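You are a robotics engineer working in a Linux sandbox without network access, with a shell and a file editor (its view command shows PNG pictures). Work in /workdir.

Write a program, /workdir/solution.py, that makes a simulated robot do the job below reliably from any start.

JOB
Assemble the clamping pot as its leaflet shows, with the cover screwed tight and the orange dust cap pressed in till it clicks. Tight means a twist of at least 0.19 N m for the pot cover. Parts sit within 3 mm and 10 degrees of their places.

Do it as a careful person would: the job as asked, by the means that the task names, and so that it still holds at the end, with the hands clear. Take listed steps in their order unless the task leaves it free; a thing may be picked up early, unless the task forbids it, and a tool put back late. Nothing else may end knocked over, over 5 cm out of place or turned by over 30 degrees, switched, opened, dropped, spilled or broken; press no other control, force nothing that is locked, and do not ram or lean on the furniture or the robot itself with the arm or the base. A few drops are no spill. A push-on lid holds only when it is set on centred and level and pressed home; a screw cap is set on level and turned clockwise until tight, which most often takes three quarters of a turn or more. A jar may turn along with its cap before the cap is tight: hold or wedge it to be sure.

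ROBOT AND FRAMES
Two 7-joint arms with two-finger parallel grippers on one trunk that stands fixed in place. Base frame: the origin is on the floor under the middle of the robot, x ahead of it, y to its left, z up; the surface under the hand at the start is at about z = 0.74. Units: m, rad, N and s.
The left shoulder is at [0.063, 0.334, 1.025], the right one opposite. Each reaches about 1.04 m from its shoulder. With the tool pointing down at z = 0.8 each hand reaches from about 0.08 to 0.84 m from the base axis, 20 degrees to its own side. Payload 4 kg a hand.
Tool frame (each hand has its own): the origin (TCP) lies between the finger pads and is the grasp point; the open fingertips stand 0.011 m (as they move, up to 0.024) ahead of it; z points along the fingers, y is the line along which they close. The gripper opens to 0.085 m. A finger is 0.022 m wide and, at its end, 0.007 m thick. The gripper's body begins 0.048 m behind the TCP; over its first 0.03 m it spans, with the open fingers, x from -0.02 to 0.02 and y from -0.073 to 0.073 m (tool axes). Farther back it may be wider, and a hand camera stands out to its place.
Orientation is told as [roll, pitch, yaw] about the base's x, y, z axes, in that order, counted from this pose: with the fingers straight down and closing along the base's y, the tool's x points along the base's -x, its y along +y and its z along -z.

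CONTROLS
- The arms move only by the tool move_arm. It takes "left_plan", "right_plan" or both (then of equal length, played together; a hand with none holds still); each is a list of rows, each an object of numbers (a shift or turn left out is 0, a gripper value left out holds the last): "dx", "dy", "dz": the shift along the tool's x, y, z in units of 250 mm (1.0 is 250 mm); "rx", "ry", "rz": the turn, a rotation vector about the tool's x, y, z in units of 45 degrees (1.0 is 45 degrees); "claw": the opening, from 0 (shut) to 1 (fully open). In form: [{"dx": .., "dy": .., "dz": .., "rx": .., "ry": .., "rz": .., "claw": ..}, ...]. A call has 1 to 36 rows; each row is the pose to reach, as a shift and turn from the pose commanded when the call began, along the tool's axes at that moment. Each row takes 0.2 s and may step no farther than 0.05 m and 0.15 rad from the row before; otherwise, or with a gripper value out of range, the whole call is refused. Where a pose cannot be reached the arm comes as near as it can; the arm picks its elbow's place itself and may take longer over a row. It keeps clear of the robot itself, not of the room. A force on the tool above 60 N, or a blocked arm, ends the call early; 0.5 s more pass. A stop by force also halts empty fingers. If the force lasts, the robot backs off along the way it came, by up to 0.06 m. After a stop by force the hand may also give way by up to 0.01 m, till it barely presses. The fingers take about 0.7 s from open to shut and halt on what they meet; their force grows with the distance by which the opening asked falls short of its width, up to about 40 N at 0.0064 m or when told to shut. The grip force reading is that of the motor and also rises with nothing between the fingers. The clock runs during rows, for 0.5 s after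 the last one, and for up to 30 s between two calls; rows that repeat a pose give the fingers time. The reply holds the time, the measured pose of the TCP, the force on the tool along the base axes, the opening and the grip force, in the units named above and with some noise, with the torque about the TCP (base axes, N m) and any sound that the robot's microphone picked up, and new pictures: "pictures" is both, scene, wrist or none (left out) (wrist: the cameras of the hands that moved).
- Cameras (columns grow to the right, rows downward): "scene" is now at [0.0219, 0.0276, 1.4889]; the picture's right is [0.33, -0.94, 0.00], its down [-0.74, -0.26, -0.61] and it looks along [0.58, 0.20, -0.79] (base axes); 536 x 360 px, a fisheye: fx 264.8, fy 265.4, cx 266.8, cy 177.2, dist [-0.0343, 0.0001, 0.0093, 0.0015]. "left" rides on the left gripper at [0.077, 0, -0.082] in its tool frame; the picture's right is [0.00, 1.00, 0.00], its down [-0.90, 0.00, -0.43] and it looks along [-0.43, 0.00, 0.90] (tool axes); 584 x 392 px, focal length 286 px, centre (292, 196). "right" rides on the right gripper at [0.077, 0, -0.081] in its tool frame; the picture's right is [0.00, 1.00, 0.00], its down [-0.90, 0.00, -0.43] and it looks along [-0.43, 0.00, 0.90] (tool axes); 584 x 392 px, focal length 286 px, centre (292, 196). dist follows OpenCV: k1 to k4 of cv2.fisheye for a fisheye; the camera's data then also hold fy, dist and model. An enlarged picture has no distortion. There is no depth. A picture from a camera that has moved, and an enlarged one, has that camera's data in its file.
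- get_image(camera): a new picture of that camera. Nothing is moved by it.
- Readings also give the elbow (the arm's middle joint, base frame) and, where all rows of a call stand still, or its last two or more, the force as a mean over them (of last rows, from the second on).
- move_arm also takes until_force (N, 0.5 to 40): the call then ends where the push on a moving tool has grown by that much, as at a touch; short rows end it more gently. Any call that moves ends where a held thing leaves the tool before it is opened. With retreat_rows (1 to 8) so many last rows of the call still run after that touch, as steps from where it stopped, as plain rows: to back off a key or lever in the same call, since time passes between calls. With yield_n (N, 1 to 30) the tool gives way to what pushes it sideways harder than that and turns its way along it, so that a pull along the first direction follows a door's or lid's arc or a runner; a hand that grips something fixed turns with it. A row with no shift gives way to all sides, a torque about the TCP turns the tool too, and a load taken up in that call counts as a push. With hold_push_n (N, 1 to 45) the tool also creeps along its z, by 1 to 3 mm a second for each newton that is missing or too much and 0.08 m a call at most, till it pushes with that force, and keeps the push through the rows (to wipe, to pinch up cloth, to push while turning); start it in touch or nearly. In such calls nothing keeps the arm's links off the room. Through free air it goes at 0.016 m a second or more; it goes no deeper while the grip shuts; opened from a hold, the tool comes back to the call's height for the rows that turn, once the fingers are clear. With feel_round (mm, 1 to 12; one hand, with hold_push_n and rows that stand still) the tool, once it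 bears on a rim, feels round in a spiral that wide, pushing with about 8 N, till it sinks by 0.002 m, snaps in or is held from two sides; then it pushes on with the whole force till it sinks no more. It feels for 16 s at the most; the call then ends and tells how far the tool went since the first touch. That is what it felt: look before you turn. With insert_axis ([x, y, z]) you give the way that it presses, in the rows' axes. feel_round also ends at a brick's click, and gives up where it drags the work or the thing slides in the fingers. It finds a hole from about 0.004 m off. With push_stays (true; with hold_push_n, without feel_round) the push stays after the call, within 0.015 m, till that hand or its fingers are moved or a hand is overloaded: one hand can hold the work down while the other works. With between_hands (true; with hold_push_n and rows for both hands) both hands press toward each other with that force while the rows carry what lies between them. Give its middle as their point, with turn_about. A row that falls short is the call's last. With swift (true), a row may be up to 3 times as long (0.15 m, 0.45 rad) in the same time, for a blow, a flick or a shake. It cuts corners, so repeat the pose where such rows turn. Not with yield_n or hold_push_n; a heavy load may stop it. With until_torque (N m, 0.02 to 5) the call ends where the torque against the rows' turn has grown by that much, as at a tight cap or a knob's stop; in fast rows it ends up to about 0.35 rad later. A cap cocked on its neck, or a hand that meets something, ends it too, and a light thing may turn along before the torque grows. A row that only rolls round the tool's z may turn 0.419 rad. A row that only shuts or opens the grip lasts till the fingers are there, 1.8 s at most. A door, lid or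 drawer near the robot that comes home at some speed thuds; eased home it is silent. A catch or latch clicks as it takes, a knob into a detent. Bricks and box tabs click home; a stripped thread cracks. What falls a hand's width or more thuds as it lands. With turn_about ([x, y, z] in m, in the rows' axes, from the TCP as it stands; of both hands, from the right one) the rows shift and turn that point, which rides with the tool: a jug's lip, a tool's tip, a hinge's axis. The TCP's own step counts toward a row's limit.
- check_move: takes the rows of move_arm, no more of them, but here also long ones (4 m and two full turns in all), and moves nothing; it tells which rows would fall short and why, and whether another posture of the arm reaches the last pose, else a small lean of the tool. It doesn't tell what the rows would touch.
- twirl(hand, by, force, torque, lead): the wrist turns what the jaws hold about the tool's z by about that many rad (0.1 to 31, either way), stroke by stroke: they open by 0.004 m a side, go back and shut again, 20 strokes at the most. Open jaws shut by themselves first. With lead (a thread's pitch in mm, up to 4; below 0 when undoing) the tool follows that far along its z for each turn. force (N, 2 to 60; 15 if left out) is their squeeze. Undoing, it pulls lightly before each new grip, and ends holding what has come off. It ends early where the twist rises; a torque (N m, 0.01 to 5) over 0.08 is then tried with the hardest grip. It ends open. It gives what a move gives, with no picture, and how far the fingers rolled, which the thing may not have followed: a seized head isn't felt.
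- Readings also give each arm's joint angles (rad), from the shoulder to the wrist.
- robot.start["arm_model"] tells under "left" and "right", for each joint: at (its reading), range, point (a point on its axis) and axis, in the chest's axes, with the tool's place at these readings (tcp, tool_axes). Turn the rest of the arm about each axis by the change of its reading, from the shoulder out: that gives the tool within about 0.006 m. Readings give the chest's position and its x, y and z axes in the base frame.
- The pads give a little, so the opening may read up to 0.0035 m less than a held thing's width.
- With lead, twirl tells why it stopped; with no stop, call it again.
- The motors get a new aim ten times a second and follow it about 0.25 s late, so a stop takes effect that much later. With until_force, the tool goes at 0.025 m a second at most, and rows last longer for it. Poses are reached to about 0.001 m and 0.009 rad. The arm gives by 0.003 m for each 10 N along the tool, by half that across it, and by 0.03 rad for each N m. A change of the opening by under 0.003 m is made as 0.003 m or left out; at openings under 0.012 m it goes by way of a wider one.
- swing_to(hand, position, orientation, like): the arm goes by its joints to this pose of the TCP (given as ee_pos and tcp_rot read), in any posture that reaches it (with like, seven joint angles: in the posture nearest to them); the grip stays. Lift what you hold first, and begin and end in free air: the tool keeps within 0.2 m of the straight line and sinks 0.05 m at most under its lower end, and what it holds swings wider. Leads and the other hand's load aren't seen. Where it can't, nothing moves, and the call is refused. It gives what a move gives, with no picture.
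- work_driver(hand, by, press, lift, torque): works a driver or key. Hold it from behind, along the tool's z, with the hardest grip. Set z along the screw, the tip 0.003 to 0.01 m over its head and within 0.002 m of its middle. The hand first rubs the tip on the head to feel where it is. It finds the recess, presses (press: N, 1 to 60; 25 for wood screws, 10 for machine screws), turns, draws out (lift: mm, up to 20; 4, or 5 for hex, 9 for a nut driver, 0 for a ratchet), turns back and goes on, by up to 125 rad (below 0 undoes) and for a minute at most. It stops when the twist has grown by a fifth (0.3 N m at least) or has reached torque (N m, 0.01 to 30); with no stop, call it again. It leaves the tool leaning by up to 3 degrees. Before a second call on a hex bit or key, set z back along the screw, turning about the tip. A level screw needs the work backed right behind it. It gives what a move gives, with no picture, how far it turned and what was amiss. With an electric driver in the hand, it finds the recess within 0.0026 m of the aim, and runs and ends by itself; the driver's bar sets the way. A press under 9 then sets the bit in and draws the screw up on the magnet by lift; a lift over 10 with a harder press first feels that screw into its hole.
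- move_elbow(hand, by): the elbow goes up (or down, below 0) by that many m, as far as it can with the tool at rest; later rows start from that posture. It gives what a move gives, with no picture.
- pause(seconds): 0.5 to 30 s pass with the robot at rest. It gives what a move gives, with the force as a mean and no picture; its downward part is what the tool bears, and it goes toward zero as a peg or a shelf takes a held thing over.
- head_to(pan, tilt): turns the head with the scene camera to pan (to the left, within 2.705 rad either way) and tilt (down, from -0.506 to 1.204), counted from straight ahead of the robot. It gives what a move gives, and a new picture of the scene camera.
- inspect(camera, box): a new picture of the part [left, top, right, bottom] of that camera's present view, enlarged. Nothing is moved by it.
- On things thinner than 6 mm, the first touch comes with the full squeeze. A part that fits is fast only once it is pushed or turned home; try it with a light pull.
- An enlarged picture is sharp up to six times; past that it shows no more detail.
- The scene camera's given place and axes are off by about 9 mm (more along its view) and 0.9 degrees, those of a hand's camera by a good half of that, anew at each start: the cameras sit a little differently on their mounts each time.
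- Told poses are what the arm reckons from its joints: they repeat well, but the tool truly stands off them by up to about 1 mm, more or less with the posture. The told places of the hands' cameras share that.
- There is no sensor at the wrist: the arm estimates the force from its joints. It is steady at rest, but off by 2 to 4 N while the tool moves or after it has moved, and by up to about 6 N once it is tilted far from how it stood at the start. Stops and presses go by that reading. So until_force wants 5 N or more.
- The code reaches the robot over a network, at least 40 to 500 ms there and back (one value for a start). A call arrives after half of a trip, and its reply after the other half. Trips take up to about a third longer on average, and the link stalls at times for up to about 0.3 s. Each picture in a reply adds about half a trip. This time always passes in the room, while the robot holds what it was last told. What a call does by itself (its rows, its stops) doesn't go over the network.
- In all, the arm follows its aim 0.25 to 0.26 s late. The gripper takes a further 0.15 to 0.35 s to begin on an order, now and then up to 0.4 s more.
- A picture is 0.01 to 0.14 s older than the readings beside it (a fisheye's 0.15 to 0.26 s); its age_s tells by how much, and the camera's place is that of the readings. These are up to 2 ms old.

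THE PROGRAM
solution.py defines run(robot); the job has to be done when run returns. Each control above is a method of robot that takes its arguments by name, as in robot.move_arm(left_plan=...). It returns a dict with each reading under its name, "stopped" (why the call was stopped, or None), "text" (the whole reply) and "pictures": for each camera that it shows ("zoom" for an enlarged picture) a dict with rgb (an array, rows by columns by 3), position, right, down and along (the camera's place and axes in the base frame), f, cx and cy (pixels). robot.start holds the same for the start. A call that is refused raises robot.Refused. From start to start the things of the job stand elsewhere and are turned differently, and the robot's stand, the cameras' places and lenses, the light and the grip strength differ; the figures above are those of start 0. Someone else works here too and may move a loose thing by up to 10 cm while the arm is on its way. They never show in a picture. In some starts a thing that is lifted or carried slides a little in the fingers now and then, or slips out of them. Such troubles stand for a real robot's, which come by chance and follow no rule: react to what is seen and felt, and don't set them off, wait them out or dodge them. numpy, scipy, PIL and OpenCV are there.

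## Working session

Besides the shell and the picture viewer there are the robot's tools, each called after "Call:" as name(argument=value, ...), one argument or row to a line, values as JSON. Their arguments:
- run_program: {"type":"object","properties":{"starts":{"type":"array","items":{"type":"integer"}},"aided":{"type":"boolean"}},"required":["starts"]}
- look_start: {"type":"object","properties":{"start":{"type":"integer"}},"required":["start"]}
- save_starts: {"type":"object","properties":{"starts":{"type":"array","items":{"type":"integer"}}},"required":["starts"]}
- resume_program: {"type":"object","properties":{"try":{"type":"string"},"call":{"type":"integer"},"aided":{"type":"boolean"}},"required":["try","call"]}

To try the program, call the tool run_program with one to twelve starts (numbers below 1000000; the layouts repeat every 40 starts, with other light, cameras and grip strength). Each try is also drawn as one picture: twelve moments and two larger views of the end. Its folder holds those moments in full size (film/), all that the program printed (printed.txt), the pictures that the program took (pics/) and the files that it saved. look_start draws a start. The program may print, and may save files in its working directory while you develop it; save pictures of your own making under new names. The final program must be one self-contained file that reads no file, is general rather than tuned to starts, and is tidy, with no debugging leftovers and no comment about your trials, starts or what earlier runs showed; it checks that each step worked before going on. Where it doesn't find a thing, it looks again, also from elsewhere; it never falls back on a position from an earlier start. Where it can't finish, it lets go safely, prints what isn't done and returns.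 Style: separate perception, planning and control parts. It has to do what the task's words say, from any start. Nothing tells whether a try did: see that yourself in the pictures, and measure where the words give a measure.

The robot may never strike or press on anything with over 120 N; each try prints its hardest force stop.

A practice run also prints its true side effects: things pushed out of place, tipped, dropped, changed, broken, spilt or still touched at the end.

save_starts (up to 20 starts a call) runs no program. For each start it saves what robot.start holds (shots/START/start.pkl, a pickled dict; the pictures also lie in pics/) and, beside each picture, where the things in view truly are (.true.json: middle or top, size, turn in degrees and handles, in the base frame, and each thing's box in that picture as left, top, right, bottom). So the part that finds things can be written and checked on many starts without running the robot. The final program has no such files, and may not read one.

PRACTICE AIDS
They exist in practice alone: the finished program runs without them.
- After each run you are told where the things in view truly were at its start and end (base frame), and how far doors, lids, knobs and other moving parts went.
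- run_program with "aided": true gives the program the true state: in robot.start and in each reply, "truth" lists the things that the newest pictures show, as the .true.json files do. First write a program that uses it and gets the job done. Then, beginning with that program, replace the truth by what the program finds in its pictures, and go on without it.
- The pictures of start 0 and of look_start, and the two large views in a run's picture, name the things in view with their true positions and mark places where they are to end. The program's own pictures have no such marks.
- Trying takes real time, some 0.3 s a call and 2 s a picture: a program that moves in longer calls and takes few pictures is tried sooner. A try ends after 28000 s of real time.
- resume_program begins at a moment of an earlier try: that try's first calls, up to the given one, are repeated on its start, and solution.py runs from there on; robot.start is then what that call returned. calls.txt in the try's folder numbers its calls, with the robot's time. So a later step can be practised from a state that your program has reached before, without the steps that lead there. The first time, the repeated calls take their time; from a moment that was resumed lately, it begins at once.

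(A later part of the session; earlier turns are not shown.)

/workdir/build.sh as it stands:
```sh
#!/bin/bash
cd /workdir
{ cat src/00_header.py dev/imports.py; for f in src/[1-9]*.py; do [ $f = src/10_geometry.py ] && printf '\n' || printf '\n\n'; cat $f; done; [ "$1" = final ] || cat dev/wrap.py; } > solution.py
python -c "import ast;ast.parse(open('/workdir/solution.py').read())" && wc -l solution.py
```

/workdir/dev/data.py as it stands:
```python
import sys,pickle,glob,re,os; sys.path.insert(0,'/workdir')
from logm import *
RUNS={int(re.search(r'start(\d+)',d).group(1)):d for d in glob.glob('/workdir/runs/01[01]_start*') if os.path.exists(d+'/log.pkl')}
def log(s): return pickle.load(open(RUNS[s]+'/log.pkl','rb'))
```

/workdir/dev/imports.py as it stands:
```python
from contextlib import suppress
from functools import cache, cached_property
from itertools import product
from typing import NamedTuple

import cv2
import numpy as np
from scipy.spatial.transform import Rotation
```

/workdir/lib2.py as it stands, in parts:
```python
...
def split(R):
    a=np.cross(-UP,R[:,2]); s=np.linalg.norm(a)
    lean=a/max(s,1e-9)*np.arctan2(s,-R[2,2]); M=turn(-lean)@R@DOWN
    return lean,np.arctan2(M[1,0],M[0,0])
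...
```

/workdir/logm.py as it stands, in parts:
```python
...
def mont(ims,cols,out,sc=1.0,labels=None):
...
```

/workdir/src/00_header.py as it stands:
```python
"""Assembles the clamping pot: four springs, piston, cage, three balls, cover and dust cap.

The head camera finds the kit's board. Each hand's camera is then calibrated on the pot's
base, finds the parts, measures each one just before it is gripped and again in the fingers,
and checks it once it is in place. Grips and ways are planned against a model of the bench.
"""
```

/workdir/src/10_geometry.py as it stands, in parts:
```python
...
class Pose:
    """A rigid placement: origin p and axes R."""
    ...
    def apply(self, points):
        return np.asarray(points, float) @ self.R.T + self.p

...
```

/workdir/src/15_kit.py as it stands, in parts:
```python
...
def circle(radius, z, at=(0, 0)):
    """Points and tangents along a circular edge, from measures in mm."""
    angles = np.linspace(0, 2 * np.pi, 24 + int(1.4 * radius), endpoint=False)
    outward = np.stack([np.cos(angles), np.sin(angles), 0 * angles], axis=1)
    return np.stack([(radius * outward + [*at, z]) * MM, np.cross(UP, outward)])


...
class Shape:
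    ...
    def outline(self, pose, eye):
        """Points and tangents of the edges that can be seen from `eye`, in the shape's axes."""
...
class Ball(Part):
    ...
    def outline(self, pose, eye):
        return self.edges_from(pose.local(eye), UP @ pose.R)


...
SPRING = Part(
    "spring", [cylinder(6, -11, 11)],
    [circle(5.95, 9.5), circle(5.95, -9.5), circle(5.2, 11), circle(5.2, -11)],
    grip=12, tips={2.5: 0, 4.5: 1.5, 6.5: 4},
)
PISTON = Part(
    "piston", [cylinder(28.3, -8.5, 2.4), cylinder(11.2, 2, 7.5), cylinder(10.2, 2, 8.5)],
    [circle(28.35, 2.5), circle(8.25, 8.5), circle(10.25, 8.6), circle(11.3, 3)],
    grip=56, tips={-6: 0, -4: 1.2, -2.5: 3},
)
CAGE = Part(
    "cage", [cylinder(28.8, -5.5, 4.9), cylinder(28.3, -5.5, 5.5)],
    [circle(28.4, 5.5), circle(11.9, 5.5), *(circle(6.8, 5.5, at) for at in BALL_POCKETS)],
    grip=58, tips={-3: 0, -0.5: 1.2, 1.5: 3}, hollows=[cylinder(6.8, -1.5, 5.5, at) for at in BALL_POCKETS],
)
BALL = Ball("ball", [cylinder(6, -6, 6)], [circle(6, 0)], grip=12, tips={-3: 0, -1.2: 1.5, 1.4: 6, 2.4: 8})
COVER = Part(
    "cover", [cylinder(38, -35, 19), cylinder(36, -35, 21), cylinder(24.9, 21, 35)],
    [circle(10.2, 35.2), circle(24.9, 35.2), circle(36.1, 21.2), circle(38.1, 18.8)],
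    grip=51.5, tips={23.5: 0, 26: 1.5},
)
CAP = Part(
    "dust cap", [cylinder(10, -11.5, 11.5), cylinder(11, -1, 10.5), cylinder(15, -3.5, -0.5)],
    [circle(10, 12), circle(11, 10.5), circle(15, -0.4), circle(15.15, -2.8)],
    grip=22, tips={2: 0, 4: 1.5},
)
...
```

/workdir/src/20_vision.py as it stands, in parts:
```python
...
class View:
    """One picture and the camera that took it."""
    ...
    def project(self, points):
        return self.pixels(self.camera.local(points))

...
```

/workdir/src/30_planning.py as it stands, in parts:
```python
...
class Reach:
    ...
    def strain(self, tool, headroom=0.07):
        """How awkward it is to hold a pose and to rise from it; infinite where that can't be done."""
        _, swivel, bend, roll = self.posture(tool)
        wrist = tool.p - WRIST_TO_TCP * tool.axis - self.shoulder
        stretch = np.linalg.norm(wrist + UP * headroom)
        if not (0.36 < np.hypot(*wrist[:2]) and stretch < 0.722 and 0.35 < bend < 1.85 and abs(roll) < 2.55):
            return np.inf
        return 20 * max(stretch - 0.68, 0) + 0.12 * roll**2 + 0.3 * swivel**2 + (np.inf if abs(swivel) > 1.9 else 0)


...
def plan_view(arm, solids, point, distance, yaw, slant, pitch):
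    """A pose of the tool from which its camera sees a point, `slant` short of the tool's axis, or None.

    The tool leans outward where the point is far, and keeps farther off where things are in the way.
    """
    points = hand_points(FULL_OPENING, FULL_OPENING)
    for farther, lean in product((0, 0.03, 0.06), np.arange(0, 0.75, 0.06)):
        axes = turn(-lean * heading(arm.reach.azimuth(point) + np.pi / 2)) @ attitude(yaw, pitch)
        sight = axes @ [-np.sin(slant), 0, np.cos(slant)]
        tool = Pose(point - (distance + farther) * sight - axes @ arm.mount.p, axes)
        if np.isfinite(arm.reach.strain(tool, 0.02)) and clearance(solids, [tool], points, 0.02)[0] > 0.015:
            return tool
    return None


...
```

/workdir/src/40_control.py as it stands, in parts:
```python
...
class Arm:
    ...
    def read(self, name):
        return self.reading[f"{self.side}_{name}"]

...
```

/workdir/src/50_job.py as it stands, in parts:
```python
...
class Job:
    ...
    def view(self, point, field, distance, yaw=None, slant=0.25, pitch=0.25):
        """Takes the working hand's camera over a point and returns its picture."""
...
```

```bash
cd /workdir && cat runs/012_start0/log.txt runs/012_start4/log.txt; cat runs/012_start0/calls.txt | cut -c1-150 | head -50
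```

```text
   7.7 #1 park right [-0.51, 0.15, 0.24, 1.78, -0.04, 1.22, 0.05]
  15.9 #2 park left [-0.51, 0.15, 0.24, 1.77, -0.04, 1.23, 0.05]
  41.6 #13 cal 5 [6.3, -0.1, -2.5] [4.9, 15.5, -4.0] [649.6, 20.3, 748.0] t0 y1 yaw 0.0097 q0.94
  50.8 #15   see cov[-16.8,-224,33.8] q0.8
  54.3 #17   see dus[-132,-183.8,13.4] q0.8
  58.1 #19   see pis[-71,147.5,9.8] q1.0 dus[-129.7,-183.9,12.8] q0.7
  66.8 #21 park right [-0.54, 0.15, 0.21, 1.77, -0.04, 1.23, 0.05]
  90.8 #31 cal 5 [-7.1, -3.3, 1.2] [2.9, 0.1, 1.1] [648.8, 19.9, 748.0] t0 y-0 yaw -0.0024 q0.94
  90.8 #31    ! the left camera can't be brought over [0.54 0.25 0.75] q [0.51, 1.0, 0.07, 0.83, -0.06, 1.31, -1.85] at [643.0, 21.0, 859.0]
  90.8 #31 >> Setback: the left camera can't be brought over [0.54 0.25 0.75]
  93.2 #32    ! the left camera can't be brought over [0.54 0.25 0.75] q [0.51, 0.97, 0.08, 0.76, -0.06, 1.4, -1.85] at [643.0, 21.0, 899.0]
  93.2 #32 >> Setback: the left camera can't be brought over [0.54 0.25 0.75]
  93.2 #32    ! the left camera can't be brought over [0.54 0.25 0.75] q [0.51, 0.97, 0.08, 0.76, -0.06, 1.4, -1.85] at [643.0, 21.0, 899.0]
  93.2 #32 >> Setback: the left camera can't be brought over [0.54 0.25 0.75]
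  93.2 #32    ! the left camera can't be brought over [0.54 0.25 0.75] q [0.51, 0.97, 0.08, 0.76, -0.06, 1.4, -1.85] at [643.0, 21.0, 899.0]
  93.2 #32 >> Setback: the left camera can't be brought over [0.54 0.25 0.75]
  93.2 #32 >> Not done: find the base on its board; put the four springs into the base; put the piston on the post; put the cage on the piston; put the three balls into the cage; screw the cover tight; press the dust cap in (the left camera can't be brought over [0.54 0.25 0.75]).
 100.8 #34 park left [-0.46, 0.15, 0.3, 1.77, -0.04, 1.23, 0.06]
 100.8 #34 end cpu 3
   7.7 #1 park right [-0.5, 0.15, 0.25, 1.77, -0.04, 1.22, 0.06]
  16.2 #2 park left [-0.49, 0.15, 0.26, 1.77, -0.04, 1.23, 0.04]
  42.0 #13 cal 5 [1.8, -3.1, -9.5] [-3.9, 6.8, -20.7] [550.6, -29.9, 748.0] t0 y0 yaw 0.0086 q0.98
  49.7 #15   see dus[52.1,-254,12.6] q0.8
  49.7 #15    ! the right camera can't be brought over [ 0.44 -0.23  0.75] q [0.07, 0.36, -0.22, 1.61, 0.17, 0.95, -0.35] at [558.0, -229.0, 1001.0]
  49.7 #15 >> Setback: the right camera can't be brought over [ 0.44 -0.23  0.75]
  49.7 #15    ! the right camera can't be brought over [ 0.44 -0.23  0.75] q [0.07, 0.36, -0.22, 1.61, 0.17, 0.95, -0.35] at [558.0, -229.0, 1001.0]
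  49.7 #15 >> Setback: the right camera can't be brought over [ 0.44 -0.23  0.75]
  49.7 #15    ! the right camera can't be brought over [ 0.44 -0.23  0.75] q [0.07, 0.36, -0.22, 1.61, 0.17, 0.95, -0.35] at [558.0, -229.0, 1001.0]
  49.7 #15 >> Setback: the right camera can't be brought over [ 0.44 -0.23  0.75]
  49.7 #15    ! the right camera can't be brought over [ 0.44 -0.23  0.75] q [0.07, 0.36, -0.22, 1.61, 0.17, 0.95, -0.35] at [558.0, -229.0, 1001.0]
  49.7 #15 >> Setback: the right camera can't be brought over [ 0.44 -0.23  0.75]
  49.7 #15 >> Not done: find the base on its board; put the four springs into the base; put the piston on the post; put the cage on the piston; put the three balls into the cage; screw the cover tight; press the dust cap in (the right camera can't be brought over [ 0.44 -0.23  0.75]).
  55.7 #17 park right [-0.56, 0.15, 0.18, 1.77, -0.03, 1.23, 0.05]
  55.7 #17 end cpu 1
1 7.7 s swing_to
2 15.9 s swing_to
3 17.3 s head_to
4 23.0 s move_arm
5 23.1 s inspect
6 26.2 s move_arm
7 26.3 s inspect
8 31.6 s move_arm
9 31.7 s inspect
10 36.6 s move_arm
11 36.7 s inspect
12 41.6 s move_arm
13 41.8 s inspect
14 50.8 s move_arm
15 50.9 s inspect
16 54.3 s move_arm
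17 54.4 s inspect
18 58.1 s move_arm
19 58.2 s inspect
20 64.2 s move_arm
21 66.8 s swing_to
22 72.5 s move_arm
23 72.5 s inspect
24 75.4 s move_arm
25 75.5 s inspect
26 80.8 s move_arm
27 80.9 s inspect
28 85.8 s move_arm
29 85.9 s inspect
30 90.8 s move_arm
31 90.9 s inspect
32 93.2 s move_arm
33 99.9 s move_arm
34 100.8 s swing_to
```

```bash
cd /workdir && python - <<'E'
import re
p='src/30_planning.py'; s=open(p).read()
s=s.replace("0.36 < np.hypot(*wrist[:2])","0.28 < np.hypot(*wrist[:2])")
s=s.replace("product((0, 0.03, 0.06), np.arange(0, 0.75, 0.06))","product((0, 0.03, 0.06), sorted(np.arange(-8, 13) * 0.06, key=abs))")
s=s.replace("The tool leans outward where the point is far, and keeps farther off where things are in the way.","The tool leans where the point is far or near, and keeps farther off where things are in the way.")
open(p,'w').write(s)
E
./build.sh
```

```text
1751 solution.py
```

Call:
run_program(
  starts=[0,4],
  aided=true,
)

```text
start 0: the program ran to its end; ended at 432 s after 199 calls; force stops 0; side effects: none; picture: runs/013_start0/film.png
truly, at the start (base frame, m): die spring middle [0.501, 0.261, 0.759], turned -99.0 degrees; die spring middle [0.666, 0.214, 0.759], turned -38.0 degrees; die spring middle [0.74, 0.195, 0.759], turned -88.0 degrees; die spring middle [0.723, 0.244, 0.759], turned -19.0 degrees; pot piston middle [0.58, 0.169, 0.756], turned 136.0 degrees; ball cage middle [0.736, 0.13, 0.753], turned 54.0 degrees; steel ball middle [0.672, 0.334, 0.754], turned -143.0 degrees; steel ball middle [0.792, 0.302, 0.746], turned 29.0 degrees; steel ball middle [0.547, 0.278, 0.754], turned 48.0 degrees; pot cover middle [0.633, -0.203, 0.783], turned -130.0 degrees; dust cap middle [0.518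, -0.163, 0.759], turned 125.0 degrees; pot kit board middle [0.62, 0.02, 0.75], turned -90.0 degrees; clamping pot base middle [0.65, 0.02, 0.772], turned -90.0 degrees; sliding jaw middle [0.71, 0.528, 0.751], turned 92.0 degrees; fixed jaw middle [0.71, 0.592, 0.751], turned 92.0 degrees
truly, at the end (base frame, m): die spring middle [0.665, 0.005, 0.772], turned -129.0 degrees; die spring middle [0.635, 0.036, 0.772], turned -67.0 degrees; pot piston middle [0.65, 0.02, 0.791], turned 136.0 degrees; ball cage middle [0.65, 0.019, 0.799], turned 30.0 degrees; steel ball middle [0.672, 0.334, 0.754], turned -143.0 degrees; steel ball middle [0.792, 0.302, 0.746], turned 29.0 degrees; steel ball middle [0.547, 0.278, 0.754], turned 48.0 degrees; pot cover middle [0.633, -0.203, 0.783], turned -130.0 degrees; dust cap middle [0.518, -0.163, 0.759], turned 125.0 degrees
Not done: put the cage on the piston; put the three balls into the cage; screw the cover tight; press the dust

start 4: the program ran to its end; ended at 465 s after 211 calls; force stops 0; side effects: none; picture: runs/013_start4/film.png
truly, at the start (base frame, m): die spring middle [0.401, 0.256, 0.759], turned 64.0 degrees; die spring middle [0.539, 0.332, 0.751], turned 67.0 degrees; die spring middle [0.654, 0.058, 0.759], turned -125.0 degrees; die spring middle [0.481, 0.162, 0.759], turned 93.0 degrees; pot piston middle [0.458, 0.27, 0.756], turned 16.0 degrees; ball cage middle [0.607, 0.323, 0.751], turned 149.0 degrees; steel ball middle [0.49, 0.118, 0.754], turned -174.0 degrees; steel ball middle [0.484, 0.134, 0.754], turned -83.0 degrees; steel ball middle [0.587, 0.214, 0.766], turned -3.0 degrees; pot cover middle [0.392, -0.202, 0.783], turned 80.0 degrees; dust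 cap middle [0.602, -0.284, 0.759], turned 15.0 degrees; clamping pot base middle [0.55, -0.03, 0.772], turned -90.0 degrees; pot kit board middle [0.52, -0.03, 0.75], turned -90.0 degrees; leaflet middle [0.799, -0.166, 0.873], turned -91.0 degrees; sliding jaw middle [0.61, 0.478, 0.751], turned 92.0 degrees; clamping knob middle [0.697, 0.458, 0.758], turned -90.0 degrees
truly, at the end (base frame, m): die spring middle [0.535, -0.045, 0.772], turned 124.0 degrees; die spring middle [0.566, -0.045, 0.772], turned 28.0 degrees; die spring middle [0.564, -0.015, 0.772], turned -45.0 degrees; die spring middle [0.535, -0.015, 0.772], turned 52.0 degrees; pot piston middle [0.55, -0.03, 0.791], turned 16.0 degrees; ball cage middle [0.55, -0.03, 0.799], turned 150.0 degrees; steel ball middle [0.49, 0.118, 0.754], turned -174.0 degrees; steel ball middle [0.484, 0.134, 0.754], turned -83.0 degrees; steel ball middle [0.587, 0.214, 0.766], turned -3.0 degrees; pot cover middle [0.392, -0.202, 0.783], turned 80.0 degrees; dust cap middle [0.602, -0.284, 0.759], turned 15.0 degrees; fixed jaw middle [0.61, 0.542, 0.751], turned 92.0 degrees; sliding jaw middle [0.61, 0.478, 0.751], turned 92.0 degrees
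Not done: put the cage on the piston; put the three balls into the cage; screw the cover tight; press the dust
```

```bash
cd /workdir && cat runs/013_start0/log.txt | cut -c1-260
```

```text
   7.7 #1 park right [-0.51, 0.15, 0.24, 1.78, -0.04, 1.22, 0.05]
  15.9 #2 park left [-0.51, 0.15, 0.24, 1.77, -0.04, 1.23, 0.05]
  41.6 #13 cal 5 [6.2, -0.2, -2.6] [4.8, 16.1, -3.9] [649.7, 20.3, 748.0] t0 y1 yaw 0.0098 q0.94
  50.5 #15   see cov[-16.8,-224,34] q0.8
  54.1 #17   see dus[-131.8,-183.8,12.4] q0.8
  57.9 #19   see pis[-70.9,147.2,9.7] q1.0 dus[-129.5,-183.9,13.2] q0.7
  66.4 #21 park right [-0.53, 0.15, 0.21, 1.77, -0.03, 1.23, 0.05]
  90.4 #31 cal 5 [-7.5, -3.3, 1.2] [2.7, 1.3, -2.0] [648.9, 19.9, 748.0] t0 y0 yaw 0.0011 q0.94
  96.5 #33   see pis[-70.1,150,10.7] q0.9 spr[-148.4,241.4,11] q0.6 bal[-103.1,258.3,6] q0.8
 100.1 #35   see cag[86,111,6] q1.0 spr[15,194,11] q1.0 spr[90,175,11] q0.6 spr[73,225,11] q1.0 bal[143,283,-2] q0.6 bal[22,314,6] q0.7
 100.1 #35 board yaw 0.0011 offset [-0.8, -0.4, 0.0]
 100.1 #35 >> Done: find the base on its board.
 104.5 #37   see cag[86.3,110,5.9] q1.0 spr[72.9,224.2,10.9] q1.0 spr[90.1,175.1,10.8] q1.0
 109.2 #39   measure spring [89.9, 175.1, 11.0] t0 y-0 d [-0.3, 0.0, 0.2] q1.00 ERR[-0.1, 0.1, 0.0] tilt0
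 109.2 #39 MOVE spring left final merit -0.9 open 22 pick [89.9, 175.1, 38.0] t0 y-10 place [15.0, 15.0, 51.0] t0 y40
 115.8 #43   home [0.4, -0.3, -0.0] 0.003
 117.6 #44   feel False dz -0.6 dxy [-0.3, 0.8] F [-1.0, -0.0, 2.0]
 119.4 #45   fingers 0.0 -> 11.5
 125.8 #48   inhand d [0.3, -0.1, 0.0] rot 0.0 q0.97 ERR[0.7, -0.5, -0.2] tilt1
 130.2 #51   home [-0.3, 0.1, -0.6] 0.003
 132.4 #52   feel False dz 0.7 dxy [0.3, -0.5] F [0.0, 1.0, 1.0]
 135.6 #53   feel False dz 2.9 dxy [0.1, -0.2] F [-1.0, -1.0, 4.0]
 137.0 #54   fingers 18.0 -> 18.3
 144.0 #57   see spr[14.8,15.1,23.9] q0.9 bal[14.8,15.4,19] q0.5
 144.0 #57   empty 3
 147.5 #59   see spr[15.8,194.1,11.1] q1.0
 151.8 #61   measure spring [15.6, 194.1, 11.0] t0 y0 d [-0.2, 0.0, -0.1] q1.00 ERR[-0.4, 0.1, 0.0] tilt0
 151.8 #61 MOVE spring left final merit -1.1 open 22 pick [15.6, 194.1, 38.0] t0 y-10 place [-15.0, 15.0, 51.0] t0 y-40
 156.1 #63   feel False dz 0.2 dxy [0.0, 0.1] F [0.0, -1.0, 0.0]
 157.8 #64   fingers 0.0 -> 12.1
 164.3 #67   inhand d [2.4, 0.1, -2.1] rot 3.0 q0.63 ERR[1.7, -0.1, 2.3] tilt1
 167.0 #69   inhand d [-0.0, 0.1, -0.0] rot 0.0 q0.91 ERR[1.2, -1.0, 2.4] tilt3
 171.4 #72   home [0.4, -0.2, 0.4] 0.004
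 173.6 #73   feel False dz -0.3 dxy [-0.2, 0.1] F [-0.0, -0.0, 2.0]
 178.7 #75   feel True dz 5.3 dxy [0.4, -0.1] F [1.0, -2.0, 1.0]
 180.1 #76   fingers 18.0 -> 18.3
 185.5 #79   see spr[-15,15.4,24] q1.0 spr[14.8,15.1,23.9] q0.8 bal[14.8,15.5,19] q0.6
 185.5 #79   empty 2
 189.3 #81   see spr[73.1,224.4,11] q1.0
 193.7 #83   measure spring [72.9, 224.3, 11.0] t0 y-2 d [-0.2, -0.1, 0.0] q1.00 ERR[-0.1, 0.3, -0.0] tilt0
 193.7 #83 MOVE spring left final merit -1.1 open 22 pick [75.9, 224.3, 38.0] t0 y-0 place [-16.0, -17.8, 51.0] t0 y-110
 202.1 #88   feel False dz -0.4 dxy [0.1, 0.0] F [-1.0, -3.0, 1.0]
 203.7 #89   fingers 0.0 -> 12.1
 211.3 #92   inhand d [3.0, 0.1, -1.7] rot 2.8 q0.54 ERR[0.7, -1.8, 2.2] tilt2
 214.1 #94   inhand d [0.1, 0.1, 0.0] rot 0.0 q0.46 ERR[0.7, -1.6, 2.0] tilt3
 218.5 #97   home [0.4, -0.2, -0.0] 0.004
 220.7 #98   feel False dz -0.1 dxy [0.0, -0.1] F [-0.0, -2.0, 1.0]
 225.9 #100   feel True dz 5.0 dxy [0.1, -0.7] F [0.0, -3.0, 2.0]
 227.3 #101   fingers 18.0 -> 18.3
 234.6 #104   see spr[-14.8,-14,23.9] q1.0 spr[-14.7,15.8,24] q0.9 spr[14.9,15.5,23.9] q0.8 bal[15,16,19] q0.6
 234.6 #104   empty 1
 238.5 #106   see spr[-149,241.5,10.9] q1.0 bal[-103,258.5,6] q0.8
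 242.6 #108   measure spring [-149.1, 241.2, 11.0] t0 y-1 d [-0.2, -0.3, 0.1] q1.00 ERR[-0.1, 0.2, -0.0] tilt0
 242.6 #108 MOVE spring left final merit -0.5 open 22 pick [-149.1, 241.2, 38.0] t0 y-10 place [15.0, -15.0, 51.0] t0 y-40
 251.0 #113   feel False dz -0.5 dxy [-0.6, -0.1] F [-0.0, -1.0, 2.0]
 253.0 #114   fingers 0.0 -> 12.1
 260.4 #117   inhand d [0.6, 0.1, -1.3] rot 1.2 q0.66 ERR[0.5, -0.2, 1.0] tilt0
 263.1 #119   inhand d [0.1, 0.1, -0.0] rot 0.0 q0.77 ERR[1.1, 0.2, 1.3] tilt1
 267.5 #122   home [-0.4, 0.1, -0.0] 0.004
 269.7 #123   feel False dz -0.2 dxy [0.5, -0.2] F [1.0, 0.0, -0.0]
 275.2 #125   feel True dz 4.6 dxy [0.6, -0.1] F [0.0, 1.0, -0.0]
 276.8 #126   fingers 18.0 -> 18.3
 282.5 #129   see spr[15,-14.5,24] q1.0 spr[-14.6,-13.7,23.9] q0.8 spr[-14.5,15.8,24] q0.9 spr[15.1,15.5,24] q0.8 bal[15.2,16,19] q0.6
 282.5 #129   empty 0
 282.5 #129 >> Done: put the four springs into the base.
 286.0 #131   see pis[-70,149.3,9] q1.0
 289.8 #133   measure piston [-70.2, 149.3, 8.5] t0 y1 d [-0.2, -0.1, -0.5] q0.95 ERR[-0.2, 0.3, 0.5] tilt0
 289.8 #133 MOVE piston left final merit -0.1 open 71 pick [-70.2, 149.3, 22.4] t0 y-20 place [-0.0, -0.0, 57.4] t0 y-20
 294.0 #135   feel False dz -0.3 dxy [0.4, 0.2] F [1.0, -1.0, 2.0]
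 295.6 #136   fingers 0.0 -> 57.3
 302.0 #139   inhand d [0.1, 0.4, -0.0] rot 0.0 q0.96 ERR[0.0, -0.1, 0.1] tilt0
 306.4 #142   home [0.1, -0.1, 1.0] 0.006
 310.4 #144   feel False dz 3.2 dxy [0.1, 0.2] F [-3.0, 2.0, 6.0]
 312.4 #145   fingers 66.0 -> 66.3
 318.1 #148   see pis[0.2,0.3,43.7] q1.0
 318.1 #148   empty 0
 318.1 #148 >> Done: put the piston on the post.
 321.7 #150   see cag[86.1,110.1,5.7] q1.0
 325.5 #152   measure cage [86.1, 110.0, 5.5] t0 y24 d [-0.1, -0.1, -0.2] q1.00 ERR[0.1, 0.0, 0.5] tilt0
 325.5 #152 MOVE cage left final merit -0.9 open 73 pick [86.1, 110.0, 22.0] t0 y-10 place [-0.0, -0.0, 68.0] t0 y-34
 328.5 #153   home [0.3, 0.2, 0.1] 0.006
 330.7 #154   feel False dz -0.3 dxy [0.1, 0.1] F [-0.0, -1.0, 2.0]
 332.8 #155   fingers 0.0 -> 57.3
 339.2 #158   inhand d [0.5, 0.4, 0.0] rot 0.0 q0.58 ERR[0.6, 0.4, 0.5] tilt0
 343.7 #161   home [-0.0, -0.6, 0.4] 0.007
 347.7 #163   feel True dz 3.2 dxy [0.3, 0.3] F [-0.0, 0.0, 0.0]
 349.3 #164   fingers 68.0 -> 68.8
 355.0 #167   see spr[17.2,-4,52]t90 q0.1 spr[4.3,-22.4,52]t90 q0.2 spr[-23,0.7,52]t90 q0.2
 355.0 #167   empty 1
 363.6 #169 park left [-0.51, 0.15, 0.24, 1.77, -0.04, 1.23, 0.05]
 368.4 #171   see cov[-16.7,-224,34.3] q0.8
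 372.0 #173   see dus[-131.8,-183.8,13.4] q0.8
 375.9 #175   see dus[-129.4,-183.6,13.8] q0.7 spr[20.7,-6,52]t90 q0.5 spr[8.8,-21.7,52]t90 q0.1 spr[-23.4,-1.3,52]t90 q0.2
 383.4 #177 park right [-0.48, 0.15, 0.28, 1.77, -0.04, 1.23, 0.06]
 387.4 #179   see bal[-103.3,258.4,6] q0.8
 390.9 #181   see bal[142.8,282.6,-2] q0.6 bal[22.2,314.6,6] q0.8
 394.1 #183   see bal[140.8,283,-2] q0.4
 397.8 #185   see bal[22.3,314.3,6] q0.8 bal[142.5,282.1,-2] q0.6
 401.5 #187   see bal[-102.8,258.4,6] q0.7
 405.2 #189   see bal[-102.9,258.8,6] q0.8
 410.9 #191 park left [-0.52, 0.14, 0.22, 1.78, -0.03, 1.22, 0.04]
 415.7 #193   see dus[-131.3,-182.7,12.8] q0.7
 419.9 #195   see cov[-18.3,-222.9,34.4] q0.9 dus[-133.4,-184.7,11.7] q0.7
 424.3 #197   see 
 424.3 #197 >> Not done: put the cage on the piston; put the three balls into the cage; screw the cover tight; press the dust cap in (no loose cage is to be found).
 431.9 #199 park right [-0.52, 0.14, 0.22, 1.77, -0.03, 1.22, 0.05]
 431.9 #199 end cpu 17
```

```bash
cd /workdir && cat dev/base.py dev/show.py logm.py | head -80; cat runs/013_start4/log.txt | cut -c1-220 | grep -v "fingers\|home" | head -70
```

```text
import glob
for _f in ['/workdir/dev/imports.py']+sorted(glob.glob('/workdir/src/[1-9]*.py')):
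    exec(compile(open(_f).read(),_f,'exec'))
from data import *
def overlay(view,items,sc=1,im=None):
    if im is None: im=cv2.resize(np.clip(view.rgb,0,255).astype(np.uint8)[...,::-1],None,fx=sc,fy=sc,interpolation=cv2.INTER_CUBIC)
    for shape,pose in items:
        for u in (view.project(pose.apply(shape.outline(pose,view.camera.p)[0]))+.5)*sc-.5:
            if abs(u).max()<5000: cv2.circle(im,(int(u[0]*16),int(u[1]*16)),10,(0,0,255),-1,cv2.LINE_AA,4)
    return im
CAL=pickle.load(open('/workdir/dev/cal.pkl','rb')) if os.path.exists('/workdir/dev/cal.pkl') else {}
def cview(s,o):
    v=View(o['pic']); c=CAL[s,o['side']]; v.camera=v.camera@Pose(c[0],c[1]); return v
def cbase(s,side): c=CAL[s,side]; return Pose(c[2],c[3])
def refit(obs,body,make,p0,reach=0.9*MM,it=4,spread=None):
    """fit the numbers of one edge group (mm) over (view,pose) pairs"""
    p=np.array(p0,float)
    for k in range(it):
        E0=make(*p); D=[(make(*(p+np.eye(len(p))[i]*1e-5))[0]-E0[0])/1e-5 for i in range(len(p))]
        sh=Shape(body,[E0]); A=[];b=[];n=0
        for v,pose in obs:
            m=match_edges(v,sh,pose,reach); n+=m.expected
            if not len(m.points): continue
            idx=[np.argmin(abs(E0[0]-q).sum(1)) for q in m.points]; seen=v.camera.inverse()@pose
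            r=m.misses(seen); b.append(r); A.append(np.stack([(m._replace(points=m.points+d[idx]*.01).misses(seen)-r)/.01 for d in D],1))
        A=np.vstack(A); b=np.concatenate(b); x=np.zeros(len(p))
        for j in range(5):
            r=b+A@x; w=1/(1+(r/.0002)**2); x=-np.linalg.solve((A.T*w)@A+np.eye(len(p))*1e-7,(A.T*w)@b)
        p+=x; reach=max(reach*.75,.4*MM)
    return np.round(p,2).tolist(),'med %.3f'%(np.median(abs(r))*1000),'found %.2f'%(len(b)/n)
import sys,pickle,re; sys.path.insert(0,'/workdir')
from logm import *
L=pickle.load(open(sys.argv[1]+'/log.pkl','rb'))
sel=[(t,o) for t,o in L if re.search(sys.argv[4],t)]
mont([bgr(o['pic']) for t,o in sel],int(sys.argv[2]),'/workdir/v/a.png',float(sys.argv[3]),[t for t,o in sel])
import sys,pickle,cv2,numpy as np
def mont(ims,cols,out,sc=1.0,labels=None):
    o=[]
    for k,im in enumerate(ims):
        im=cv2.resize(im,None,fx=sc,fy=sc,interpolation=cv2.INTER_CUBIC if sc>1 else cv2.INTER_AREA)
        if labels: cv2.putText(im,str(labels[k]),(3,12),0,0.45,(0,255,255),1)
        o.append(im)
    h=max(i.shape[0] for i in o); w=max(i.shape[1] for i in o)
    rows=(len(o)+cols-1)//cols
    M=np.zeros((rows*h,cols*w,3),np.uint8)
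    for k,i in enumerate(o):
        M[(k//cols)*h:(k//cols)*h+i.shape[0],(k%cols)*w:(k%cols)*w+i.shape[1]]=i
    cv2.imwrite(out,M)
def bgr(pic): return cv2.cvtColor(np.ascontiguousarray(pic['rgb']),cv2.COLOR_RGB2BGR)
if __name__=='__main__':
    L=dict(pickle.load(open(sys.argv[1]+'/log.pkl','rb')))
    tags=sys.argv[4:]
    mont([cv2.rotate(bgr(list(L[t]['pictures'].values())[0]),cv2.ROTATE_180) for t in tags],int(sys.argv[2]),'v/a.png',float(sys.argv[3]),tags)
   7.7 #1 park right [-0.49, 0.15, 0.27, 1.77, -0.04, 1.23, 0.06]
  16.2 #2 park left [-0.5, 0.15, 0.25, 1.77, -0.04, 1.22, 0.05]
  41.7 #13 cal 5 [2.0, -2.9, -9.4] [-3.0, 6.4, -13.8] [550.8, -30.1, 748.0] t0 y0 yaw 0.0017 q0.97
  49.5 #15   see dus[51.9,-254.4,12.8] q0.8
  52.9 #17   see cov[-158.6,-172.1,34.6] q0.8
  56.8 #19   see bal[-66.9,164.6,6] q0.6 bal[-60.9,148.1,6] q0.6
  63.4 #21 park right [-0.48, 0.15, 0.28, 1.77, -0.04, 1.23, 0.07]
  87.7 #31 cal 5 [-0.3, 4.0, -0.1] [-7.5, -6.0, 8.6] [551.6, -30.6, 748.0] t0 y-0 yaw -0.0043 q0.96
  93.7 #33   see pis[-92,299,12] q1.0 spr[-10,362,3] q1.0 spr[-69,191,11] q0.6 spr[-148,286,11] q0.7 bal[-67,164,6] q0.7 bal[-60,147,6] q0.6
  97.6 #35   see cag[57.6,352.5,3.1]t10 q0.9 spr[103.5,88.5,11] q0.6 spr[-10.8,362.4,3] q1.0 bal[37.2,244.8,18] q0.5 bal[-60.9,148.4,6] q0.8
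  97.6 #35 board yaw 0.0002 offset [0.8, -0.5, 0.0]
  97.6 #35 >> Done: find the base on its board.
 102.5 #37   see spr[104,88.1,10.8] q1.0
 106.7 #39   measure spring [103.9, 88.3, 11.0] t0 y-2 d [-0.2, 0.2, 0.2] q1.00 ERR[-0.1, 0.3, 0.0] tilt0
 106.7 #39 MOVE spring left final merit -0.4 open 22 pick [103.9, 88.3, 38.0] t0 y-40 place [15.0, 15.0, 51.0] t0 y40
 115.7 #44   feel False dz -0.0 dxy [0.6, -0.3] F [-1.0, 0.0, 0.0]
 124.3 #48   inhand d [-0.3, 0.0, -0.0] rot 0.0 q0.31 ERR[-0.5, 1.0, 0.2] tilt1
 131.4 #52   feel False dz 0.1 dxy [-1.2, 0.0] F [0.0, 0.0, 0.0]
 135.1 #54   feel True dz 11.2 dxy [-0.9, 0.3] F [-0.0, 0.0, 1.0]
 139.6 #57   inhand d [-0.5, 0.1, -0.0] rot 0.0 q0.37 ERR[-0.5, 1.1, -0.2] tilt1
 146.5 #61   feel False dz -1.1 dxy [-0.6, 0.0] F [1.0, -1.0, 1.0]
 150.2 #63   feel True dz 11.8 dxy [0.3, -0.2] F [-1.0, -1.0, -0.0]
 150.2 #64     move_arm stopped in row 2 (left hand): it sank and bears again, or is held from two sides; the commanded pose is now the measured one ["left joints allow a turn about the tool's z of: [4.887, -2.269]", 'th
 155.8 #65   feel False dz 2.8 dxy [0.0, 0.0] F [-2.0, -0.0, 5.0]
 165.2 #69   see spr[14.1,14.2,24] q0.6
 165.2 #69   empty 3
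 168.7 #71   see spr[-69.3,192,10.9] q1.0 bal[-60.6,147.8,6] q0.7 bal[-66.7,164.6,6] q0.7
 173.2 #73   measure spring [-69.2, 191.9, 11.0] t0 y-1 d [0.0, -0.1, 0.1] q1.00 ERR[-0.2, -0.1, -0.0] tilt0
 173.2 #73 MOVE spring left final merit -0.1 open 22 pick [-69.2, 191.9, 38.0] t0 y-0 place [-15.0, 15.0, 51.0] t0 y-40
 182.0 #78   feel False dz -0.3 dxy [-0.5, -0.2] F [-0.0, -1.0, -1.0]
 190.3 #82   inhand d [0.5, -0.1, 0.0] rot 0.0 q0.91 ERR[-0.2, 0.1, 0.4] tilt2
 197.3 #86   feel False dz -0.1 dxy [-0.2, -0.1] F [-1.0, -1.0, -1.0]
 202.1 #88   feel False dz 3.1 dxy [0.5, -0.6] F [-2.0, 1.0, 5.0]
 209.6 #92   see spr[-15.1,14.7,24] q0.9 spr[14.7,15.4,24] q0.7
 209.6 #92   empty 2
 213.8 #94   see spr[-149.5,286,10.9] q1.0
 217.8 #96   measure spring [-149.4, 286.0, 11.0] t0 y1 d [0.2, 0.0, 0.1] q1.00 ERR[-0.4, 0.0, -0.0] tilt0
 217.8 #96 MOVE spring left final merit -0.4 open 22 pick [-149.4, 286.0, 38.0] t0 y-10 place [-15.0, -15.0, 51.0] t0 y50
 226.4 #101   feel False dz 0.2 dxy [-0.2, 0.0] F [0.0, -1.0, 0.0]
 235.8 #105   inhand d [-0.4, 0.2, -0.8] rot 0.4 q0.60 ERR[-0.4, 0.4, 1.2] tilt2
 242.8 #109   feel False dz -1.4 dxy [-0.6, 0.3] F [0.0, 0.0, -1.0]
 248.0 #111   feel True dz 3.9 dxy [-0.1, 0.2] F [-1.0, -0.0, -1.0]
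 256.9 #115   see spr[-14.9,-15,23.9] q1.0 spr[-14.9,14.9,24] q0.9 spr[14.9,15.7,24] q0.7
 256.9 #115   empty 1
 261.6 #117   see spr[-11,362.4,3.1] q0.8
 265.7 #119   measure spring [-11.6, 362.4, 3.0] t0 y-1 d [-0.6, 0.0, -0.1] q1.00 ERR[-0.6, 0.4, 0.0] tilt0
 265.7 #119 MOVE spring left final merit -0.1 open 22 pick [-11.6, 362.4, 30.0] t0 y-0 place [15.0, -15.0, 51.0] t0 y-40
 274.5 #124   feel False dz 0.4 dxy [-0.2, 0.1] F [1.0, -1.0, 1.0]
 284.6 #128   inhand d [0.2, 0.1, 0.0] rot 0.0 q0.69 ERR[-0.2, 0.3, -0.1] tilt1
 290.3 #131   feel False dz -0.6 dxy [0.4, 0.4] F [1.0, -1.0, 0.0]
 293.5 #132   feel False dz 3.1 dxy [0.2, 0.0] F [-2.0, 1.0, 5.0]
 301.1 #136   see spr[15.1,-15.4,24] q0.8 spr[-14.8,-15.1,24] q0.9 spr[-14.7,14.6,24] q0.8 spr[15,15.4,24] q0.7
 301.1 #136   empty 0
 301.1 #136 >> Done: put the four springs into the base.
 305.4 #138   see pis[-92.2,299.8,9] q1.0
 309.2 #140   measure piston [-92.3, 300.1, 8.5] t0 y0 d [-0.1, 0.3, -0.5] q0.90 ERR[-0.3, 0.1, 0.5] tilt0
 309.2 #140 MOVE piston left final merit -0.0 open 71 pick [-92.3, 300.1, 22.4] t0 y-10 place [0.0, 0.0, 57.4] t0 y-10
 318.0 #145   feel False dz -1.0 dxy [0.0, -0.1] F [1.0, -1.0, 0.0]
 327.6 #149   inhand d [0.2, 0.3, 0.0] rot 0.0 q0.92 ERR[0.1, -0.2, 0.4] tilt0
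 335.8 #154   feel False dz 3.3 dxy [0.2, 0.0] F [-3.0, 1.0, 5.0]
 344.1 #158   see pis[-0.1,-0.6,44.1] q1.0
 344.1 #158   empty 0
 344.1 #158 >> Done: put the piston on the post.
 348.8 #160   see cag[56.9,352.9,2.8]t10 q1.0
 353.8 #162   measure cage [56.9, 352.9, 2.9] t9 y119 d [0.0, 0.0, 0.0] q0.63 ERR[-0.1, -0.1, -0.1] tilt11
 353.8 #162 MOVE cage left final merit -0.3 open 73 pick [57.0, 355.6, 19.1] t9 y-60 place [-0.0, 0.0, 68.0] t0 y-58
 361.9 #166   feel False dz 0.1 dxy [0.0, -0.1] F [-0.0, -0.0, -1.0]
 371.9 #170   inhand d [0.1, -0.4, 0.0] rot 1.9 q0.82 ERR[-0.1, -0.3, 0.3] tilt2
 380.3 #175   feel False dz 2.9 dxy [0.5, 0.4] F [-1.0, -0.0, 4.0]
 388.4 #179   see spr[-21.7,-6,52]t90 q0.3 spr[-4.3,-22.8,52]t90 q0.2 spr[19.9,0.2,57] q0.5
```

```bash
cd /workdir && cat > dev/rv.py <<'E'
"""load views.pkl of a run"""
import sys,os,pickle,glob; sys.path.insert(0,'/workdir'); sys.path.insert(0,'/workdir/dev')
for _f in ['/workdir/dev/imports.py']+sorted(glob.glob('/workdir/src/[1-9]*.py')):
    exec(compile(open(_f).read(),_f,'exec'))
from logm import mont
PARTS={p.name:p for p in (SPRING,PISTON,CAGE,BALL,COVER,CAP)}
NAMES={SPRING:'die spring',PISTON:'pot piston',CAGE:'ball cage',BALL:'steel ball',COVER:'pot cover',CAP:'dust cap'}
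def rundir(r):
    if os.path.isdir(r): return r
    a,b=r.split('_'); return '/workdir/runs/%03d_start%s'%(int(a),b)
def load(r):
    out={}
    for d in pickle.load(open(rundir(r)+'/views.pkl','rb')):
        v=View.__new__(View); v.camera=Pose(*d['cam']); v.focal=d['focal']; v.middle=d['middle']; v.fisheye=None
        v.rgb=cv2.imdecode(d['jpg'],1).astype(np.float32); v.size=np.array(v.rgb.shape[1::-1]); v.d=d; v.tool=Pose(*d['tool']); out[d['n']]=v
    return out
def overlay(view,items,sc=1,im=None,col=(0,0,255)):
    if im is None: im=cv2.resize(np.clip(view.rgb,0,255).astype(np.uint8)[...,::-1],None,fx=sc,fy=sc,interpolation=cv2.INTER_CUBIC)
    for shape,pose in items:
        for u in (view.project(pose.apply(shape.outline(pose,view.camera.p)[0]))+.5)*sc-.5:
            if abs(u).max()<5000: cv2.circle(im,(int(u[0]*16),int(u[1]*16)),12,col,-1,cv2.LINE_AA,4)
    return im
if __name__=='__main__':
    cols,sc=int(sys.argv[1]),float(sys.argv[2]); ims=[];lab=[]; plain='-p' in sys.argv
    for a in sys.argv[3:]:
        if a=='-p': continue
        if '_' in a: V=load(a); r=a; continue
        v=V[int(a)]; ims.append(overlay(v,[] if plain else [(PARTS[n],Pose(p,R)) for n,p,R in v.d['items']],sc)); lab.append(r+' '+a)
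    mont(ims,cols,'/workdir/v/a.png',1.0,lab)
E
python dev/rv.py 3 0.85 13_0 48 67 69 92 94 117 13_4 48 57 105 128
```

```text
(no output)
```

View /workdir/v/a.png

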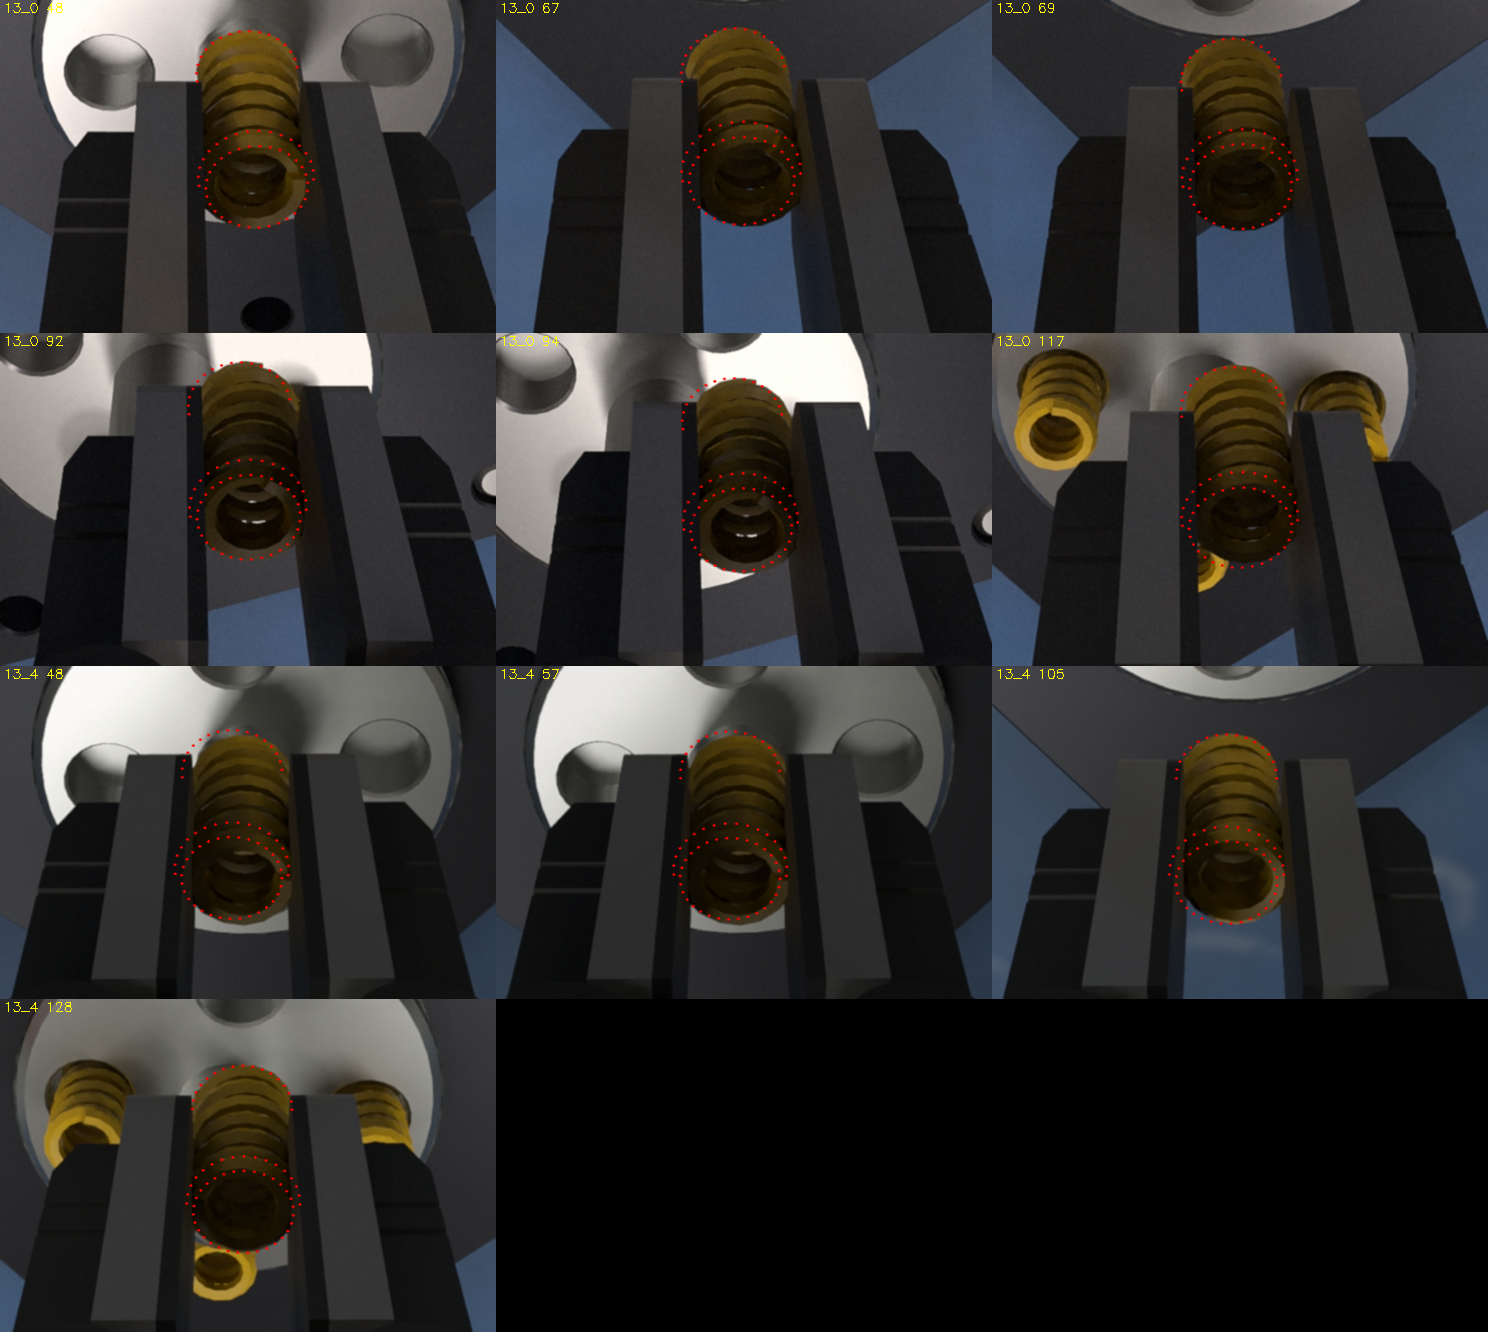

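```bash
cd /workdir && grep -h -i "twirl\|twist\|rolled\|heard" runs/00*/printed.txt | cut -c1-400 | sort | uniq | head -20; grep -h "move_arm stopped" runs/013_start4/log.txt | cut -c1-900; ls runs/008_start0; sed -n 1,77p dev/arm0.py | head -5
```

```text
clock: 331.3 | right_ee_pos: [0.6495, 0.0199, 0.8419] | right_tcp_rot: [0.004, -0.01, 1.105] | right_ft_force: [0.7, 1.1, 2.4] | right_mean force: [0.67, 1.17, 2.05] | right_ft_torque: [-0.1, 0.31, 0.03] | right_width: 0.0651 | right_grip_force: 0.0 | right_joint angles: [0.642, 1.112, 0.398, 0.682, -0.37, 1.388, -2.426] | fingers rolled: 12.008 | strokes: 5
clock: 384.0 | right_ee_pos: [0.6494, 0.0203, 0.8417] | right_tcp_rot: [-0.007, 0.005, -2.812] | right_ft_force: [-0.1, 1.3, -1.1] | right_mean force: [-0.15, 1.38, -1.12] | right_ft_torque: [0.0, -0.03, -0.01] | right_width: 0.066 | right_grip_force: 0.1 | right_joint angles: [0.527, 1.105, -0.014, 0.667, 0.007, 1.363, -0.206] | fingers rolled: 6.964 | strokes: 5 | stopped: the twist at the wrist
clock: 418.9 | right_ee_pos: [0.6496, 0.0202, 0.859] | right_tcp_rot: [0.0, 0.002, -2.604] | right_ft_force: [-5.1, 0.3, 13.6] | right_ft_torque: [-0.23, 0.18, 0.08] | right_width: 0.022 | right_grip_force: 39.9 | right_joint angles: [0.517, 1.101, -0.063, 0.625, 0.056, 1.415, -0.016] | right joints allow a turn about the tool's z of: [3.316, -3.316] | heard: snap
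 150.2 #64     move_arm stopped in row 2 (left hand): it sank and bears again, or is held from two sides; the commanded pose is now the measured one ["left joints allow a turn about the tool's z of: [4.887, -2.269]", 'the left tool went since the first touch: [-0.0015, 0.0025, -0.0088]', 'stopped in row 2 (left hand): it sank and bears again, or is held from two sides; the commanded pose is now the measured one']
calls.txt
film
film.png
log.pkl
pics
printed.txt
solution.py
UPPER_ARM, FOREARM, WRIST_TO_TCP = 0.4208, 0.3143, 0.3095

def tip_ahead(width):
    """How far the fingertips stand ahead of the TCP at this opening."""
    return 0.05715 * np.sqrt(1 - ((width / 2 - 0.0055) / 0.05715) ** 2) - 0.0326
```

```bash
cd /workdir && python dev/rv.py 3 0.85 13_0 57 129 148 158 167 175 13_4 162 170 179
```

```text
(no output)
```

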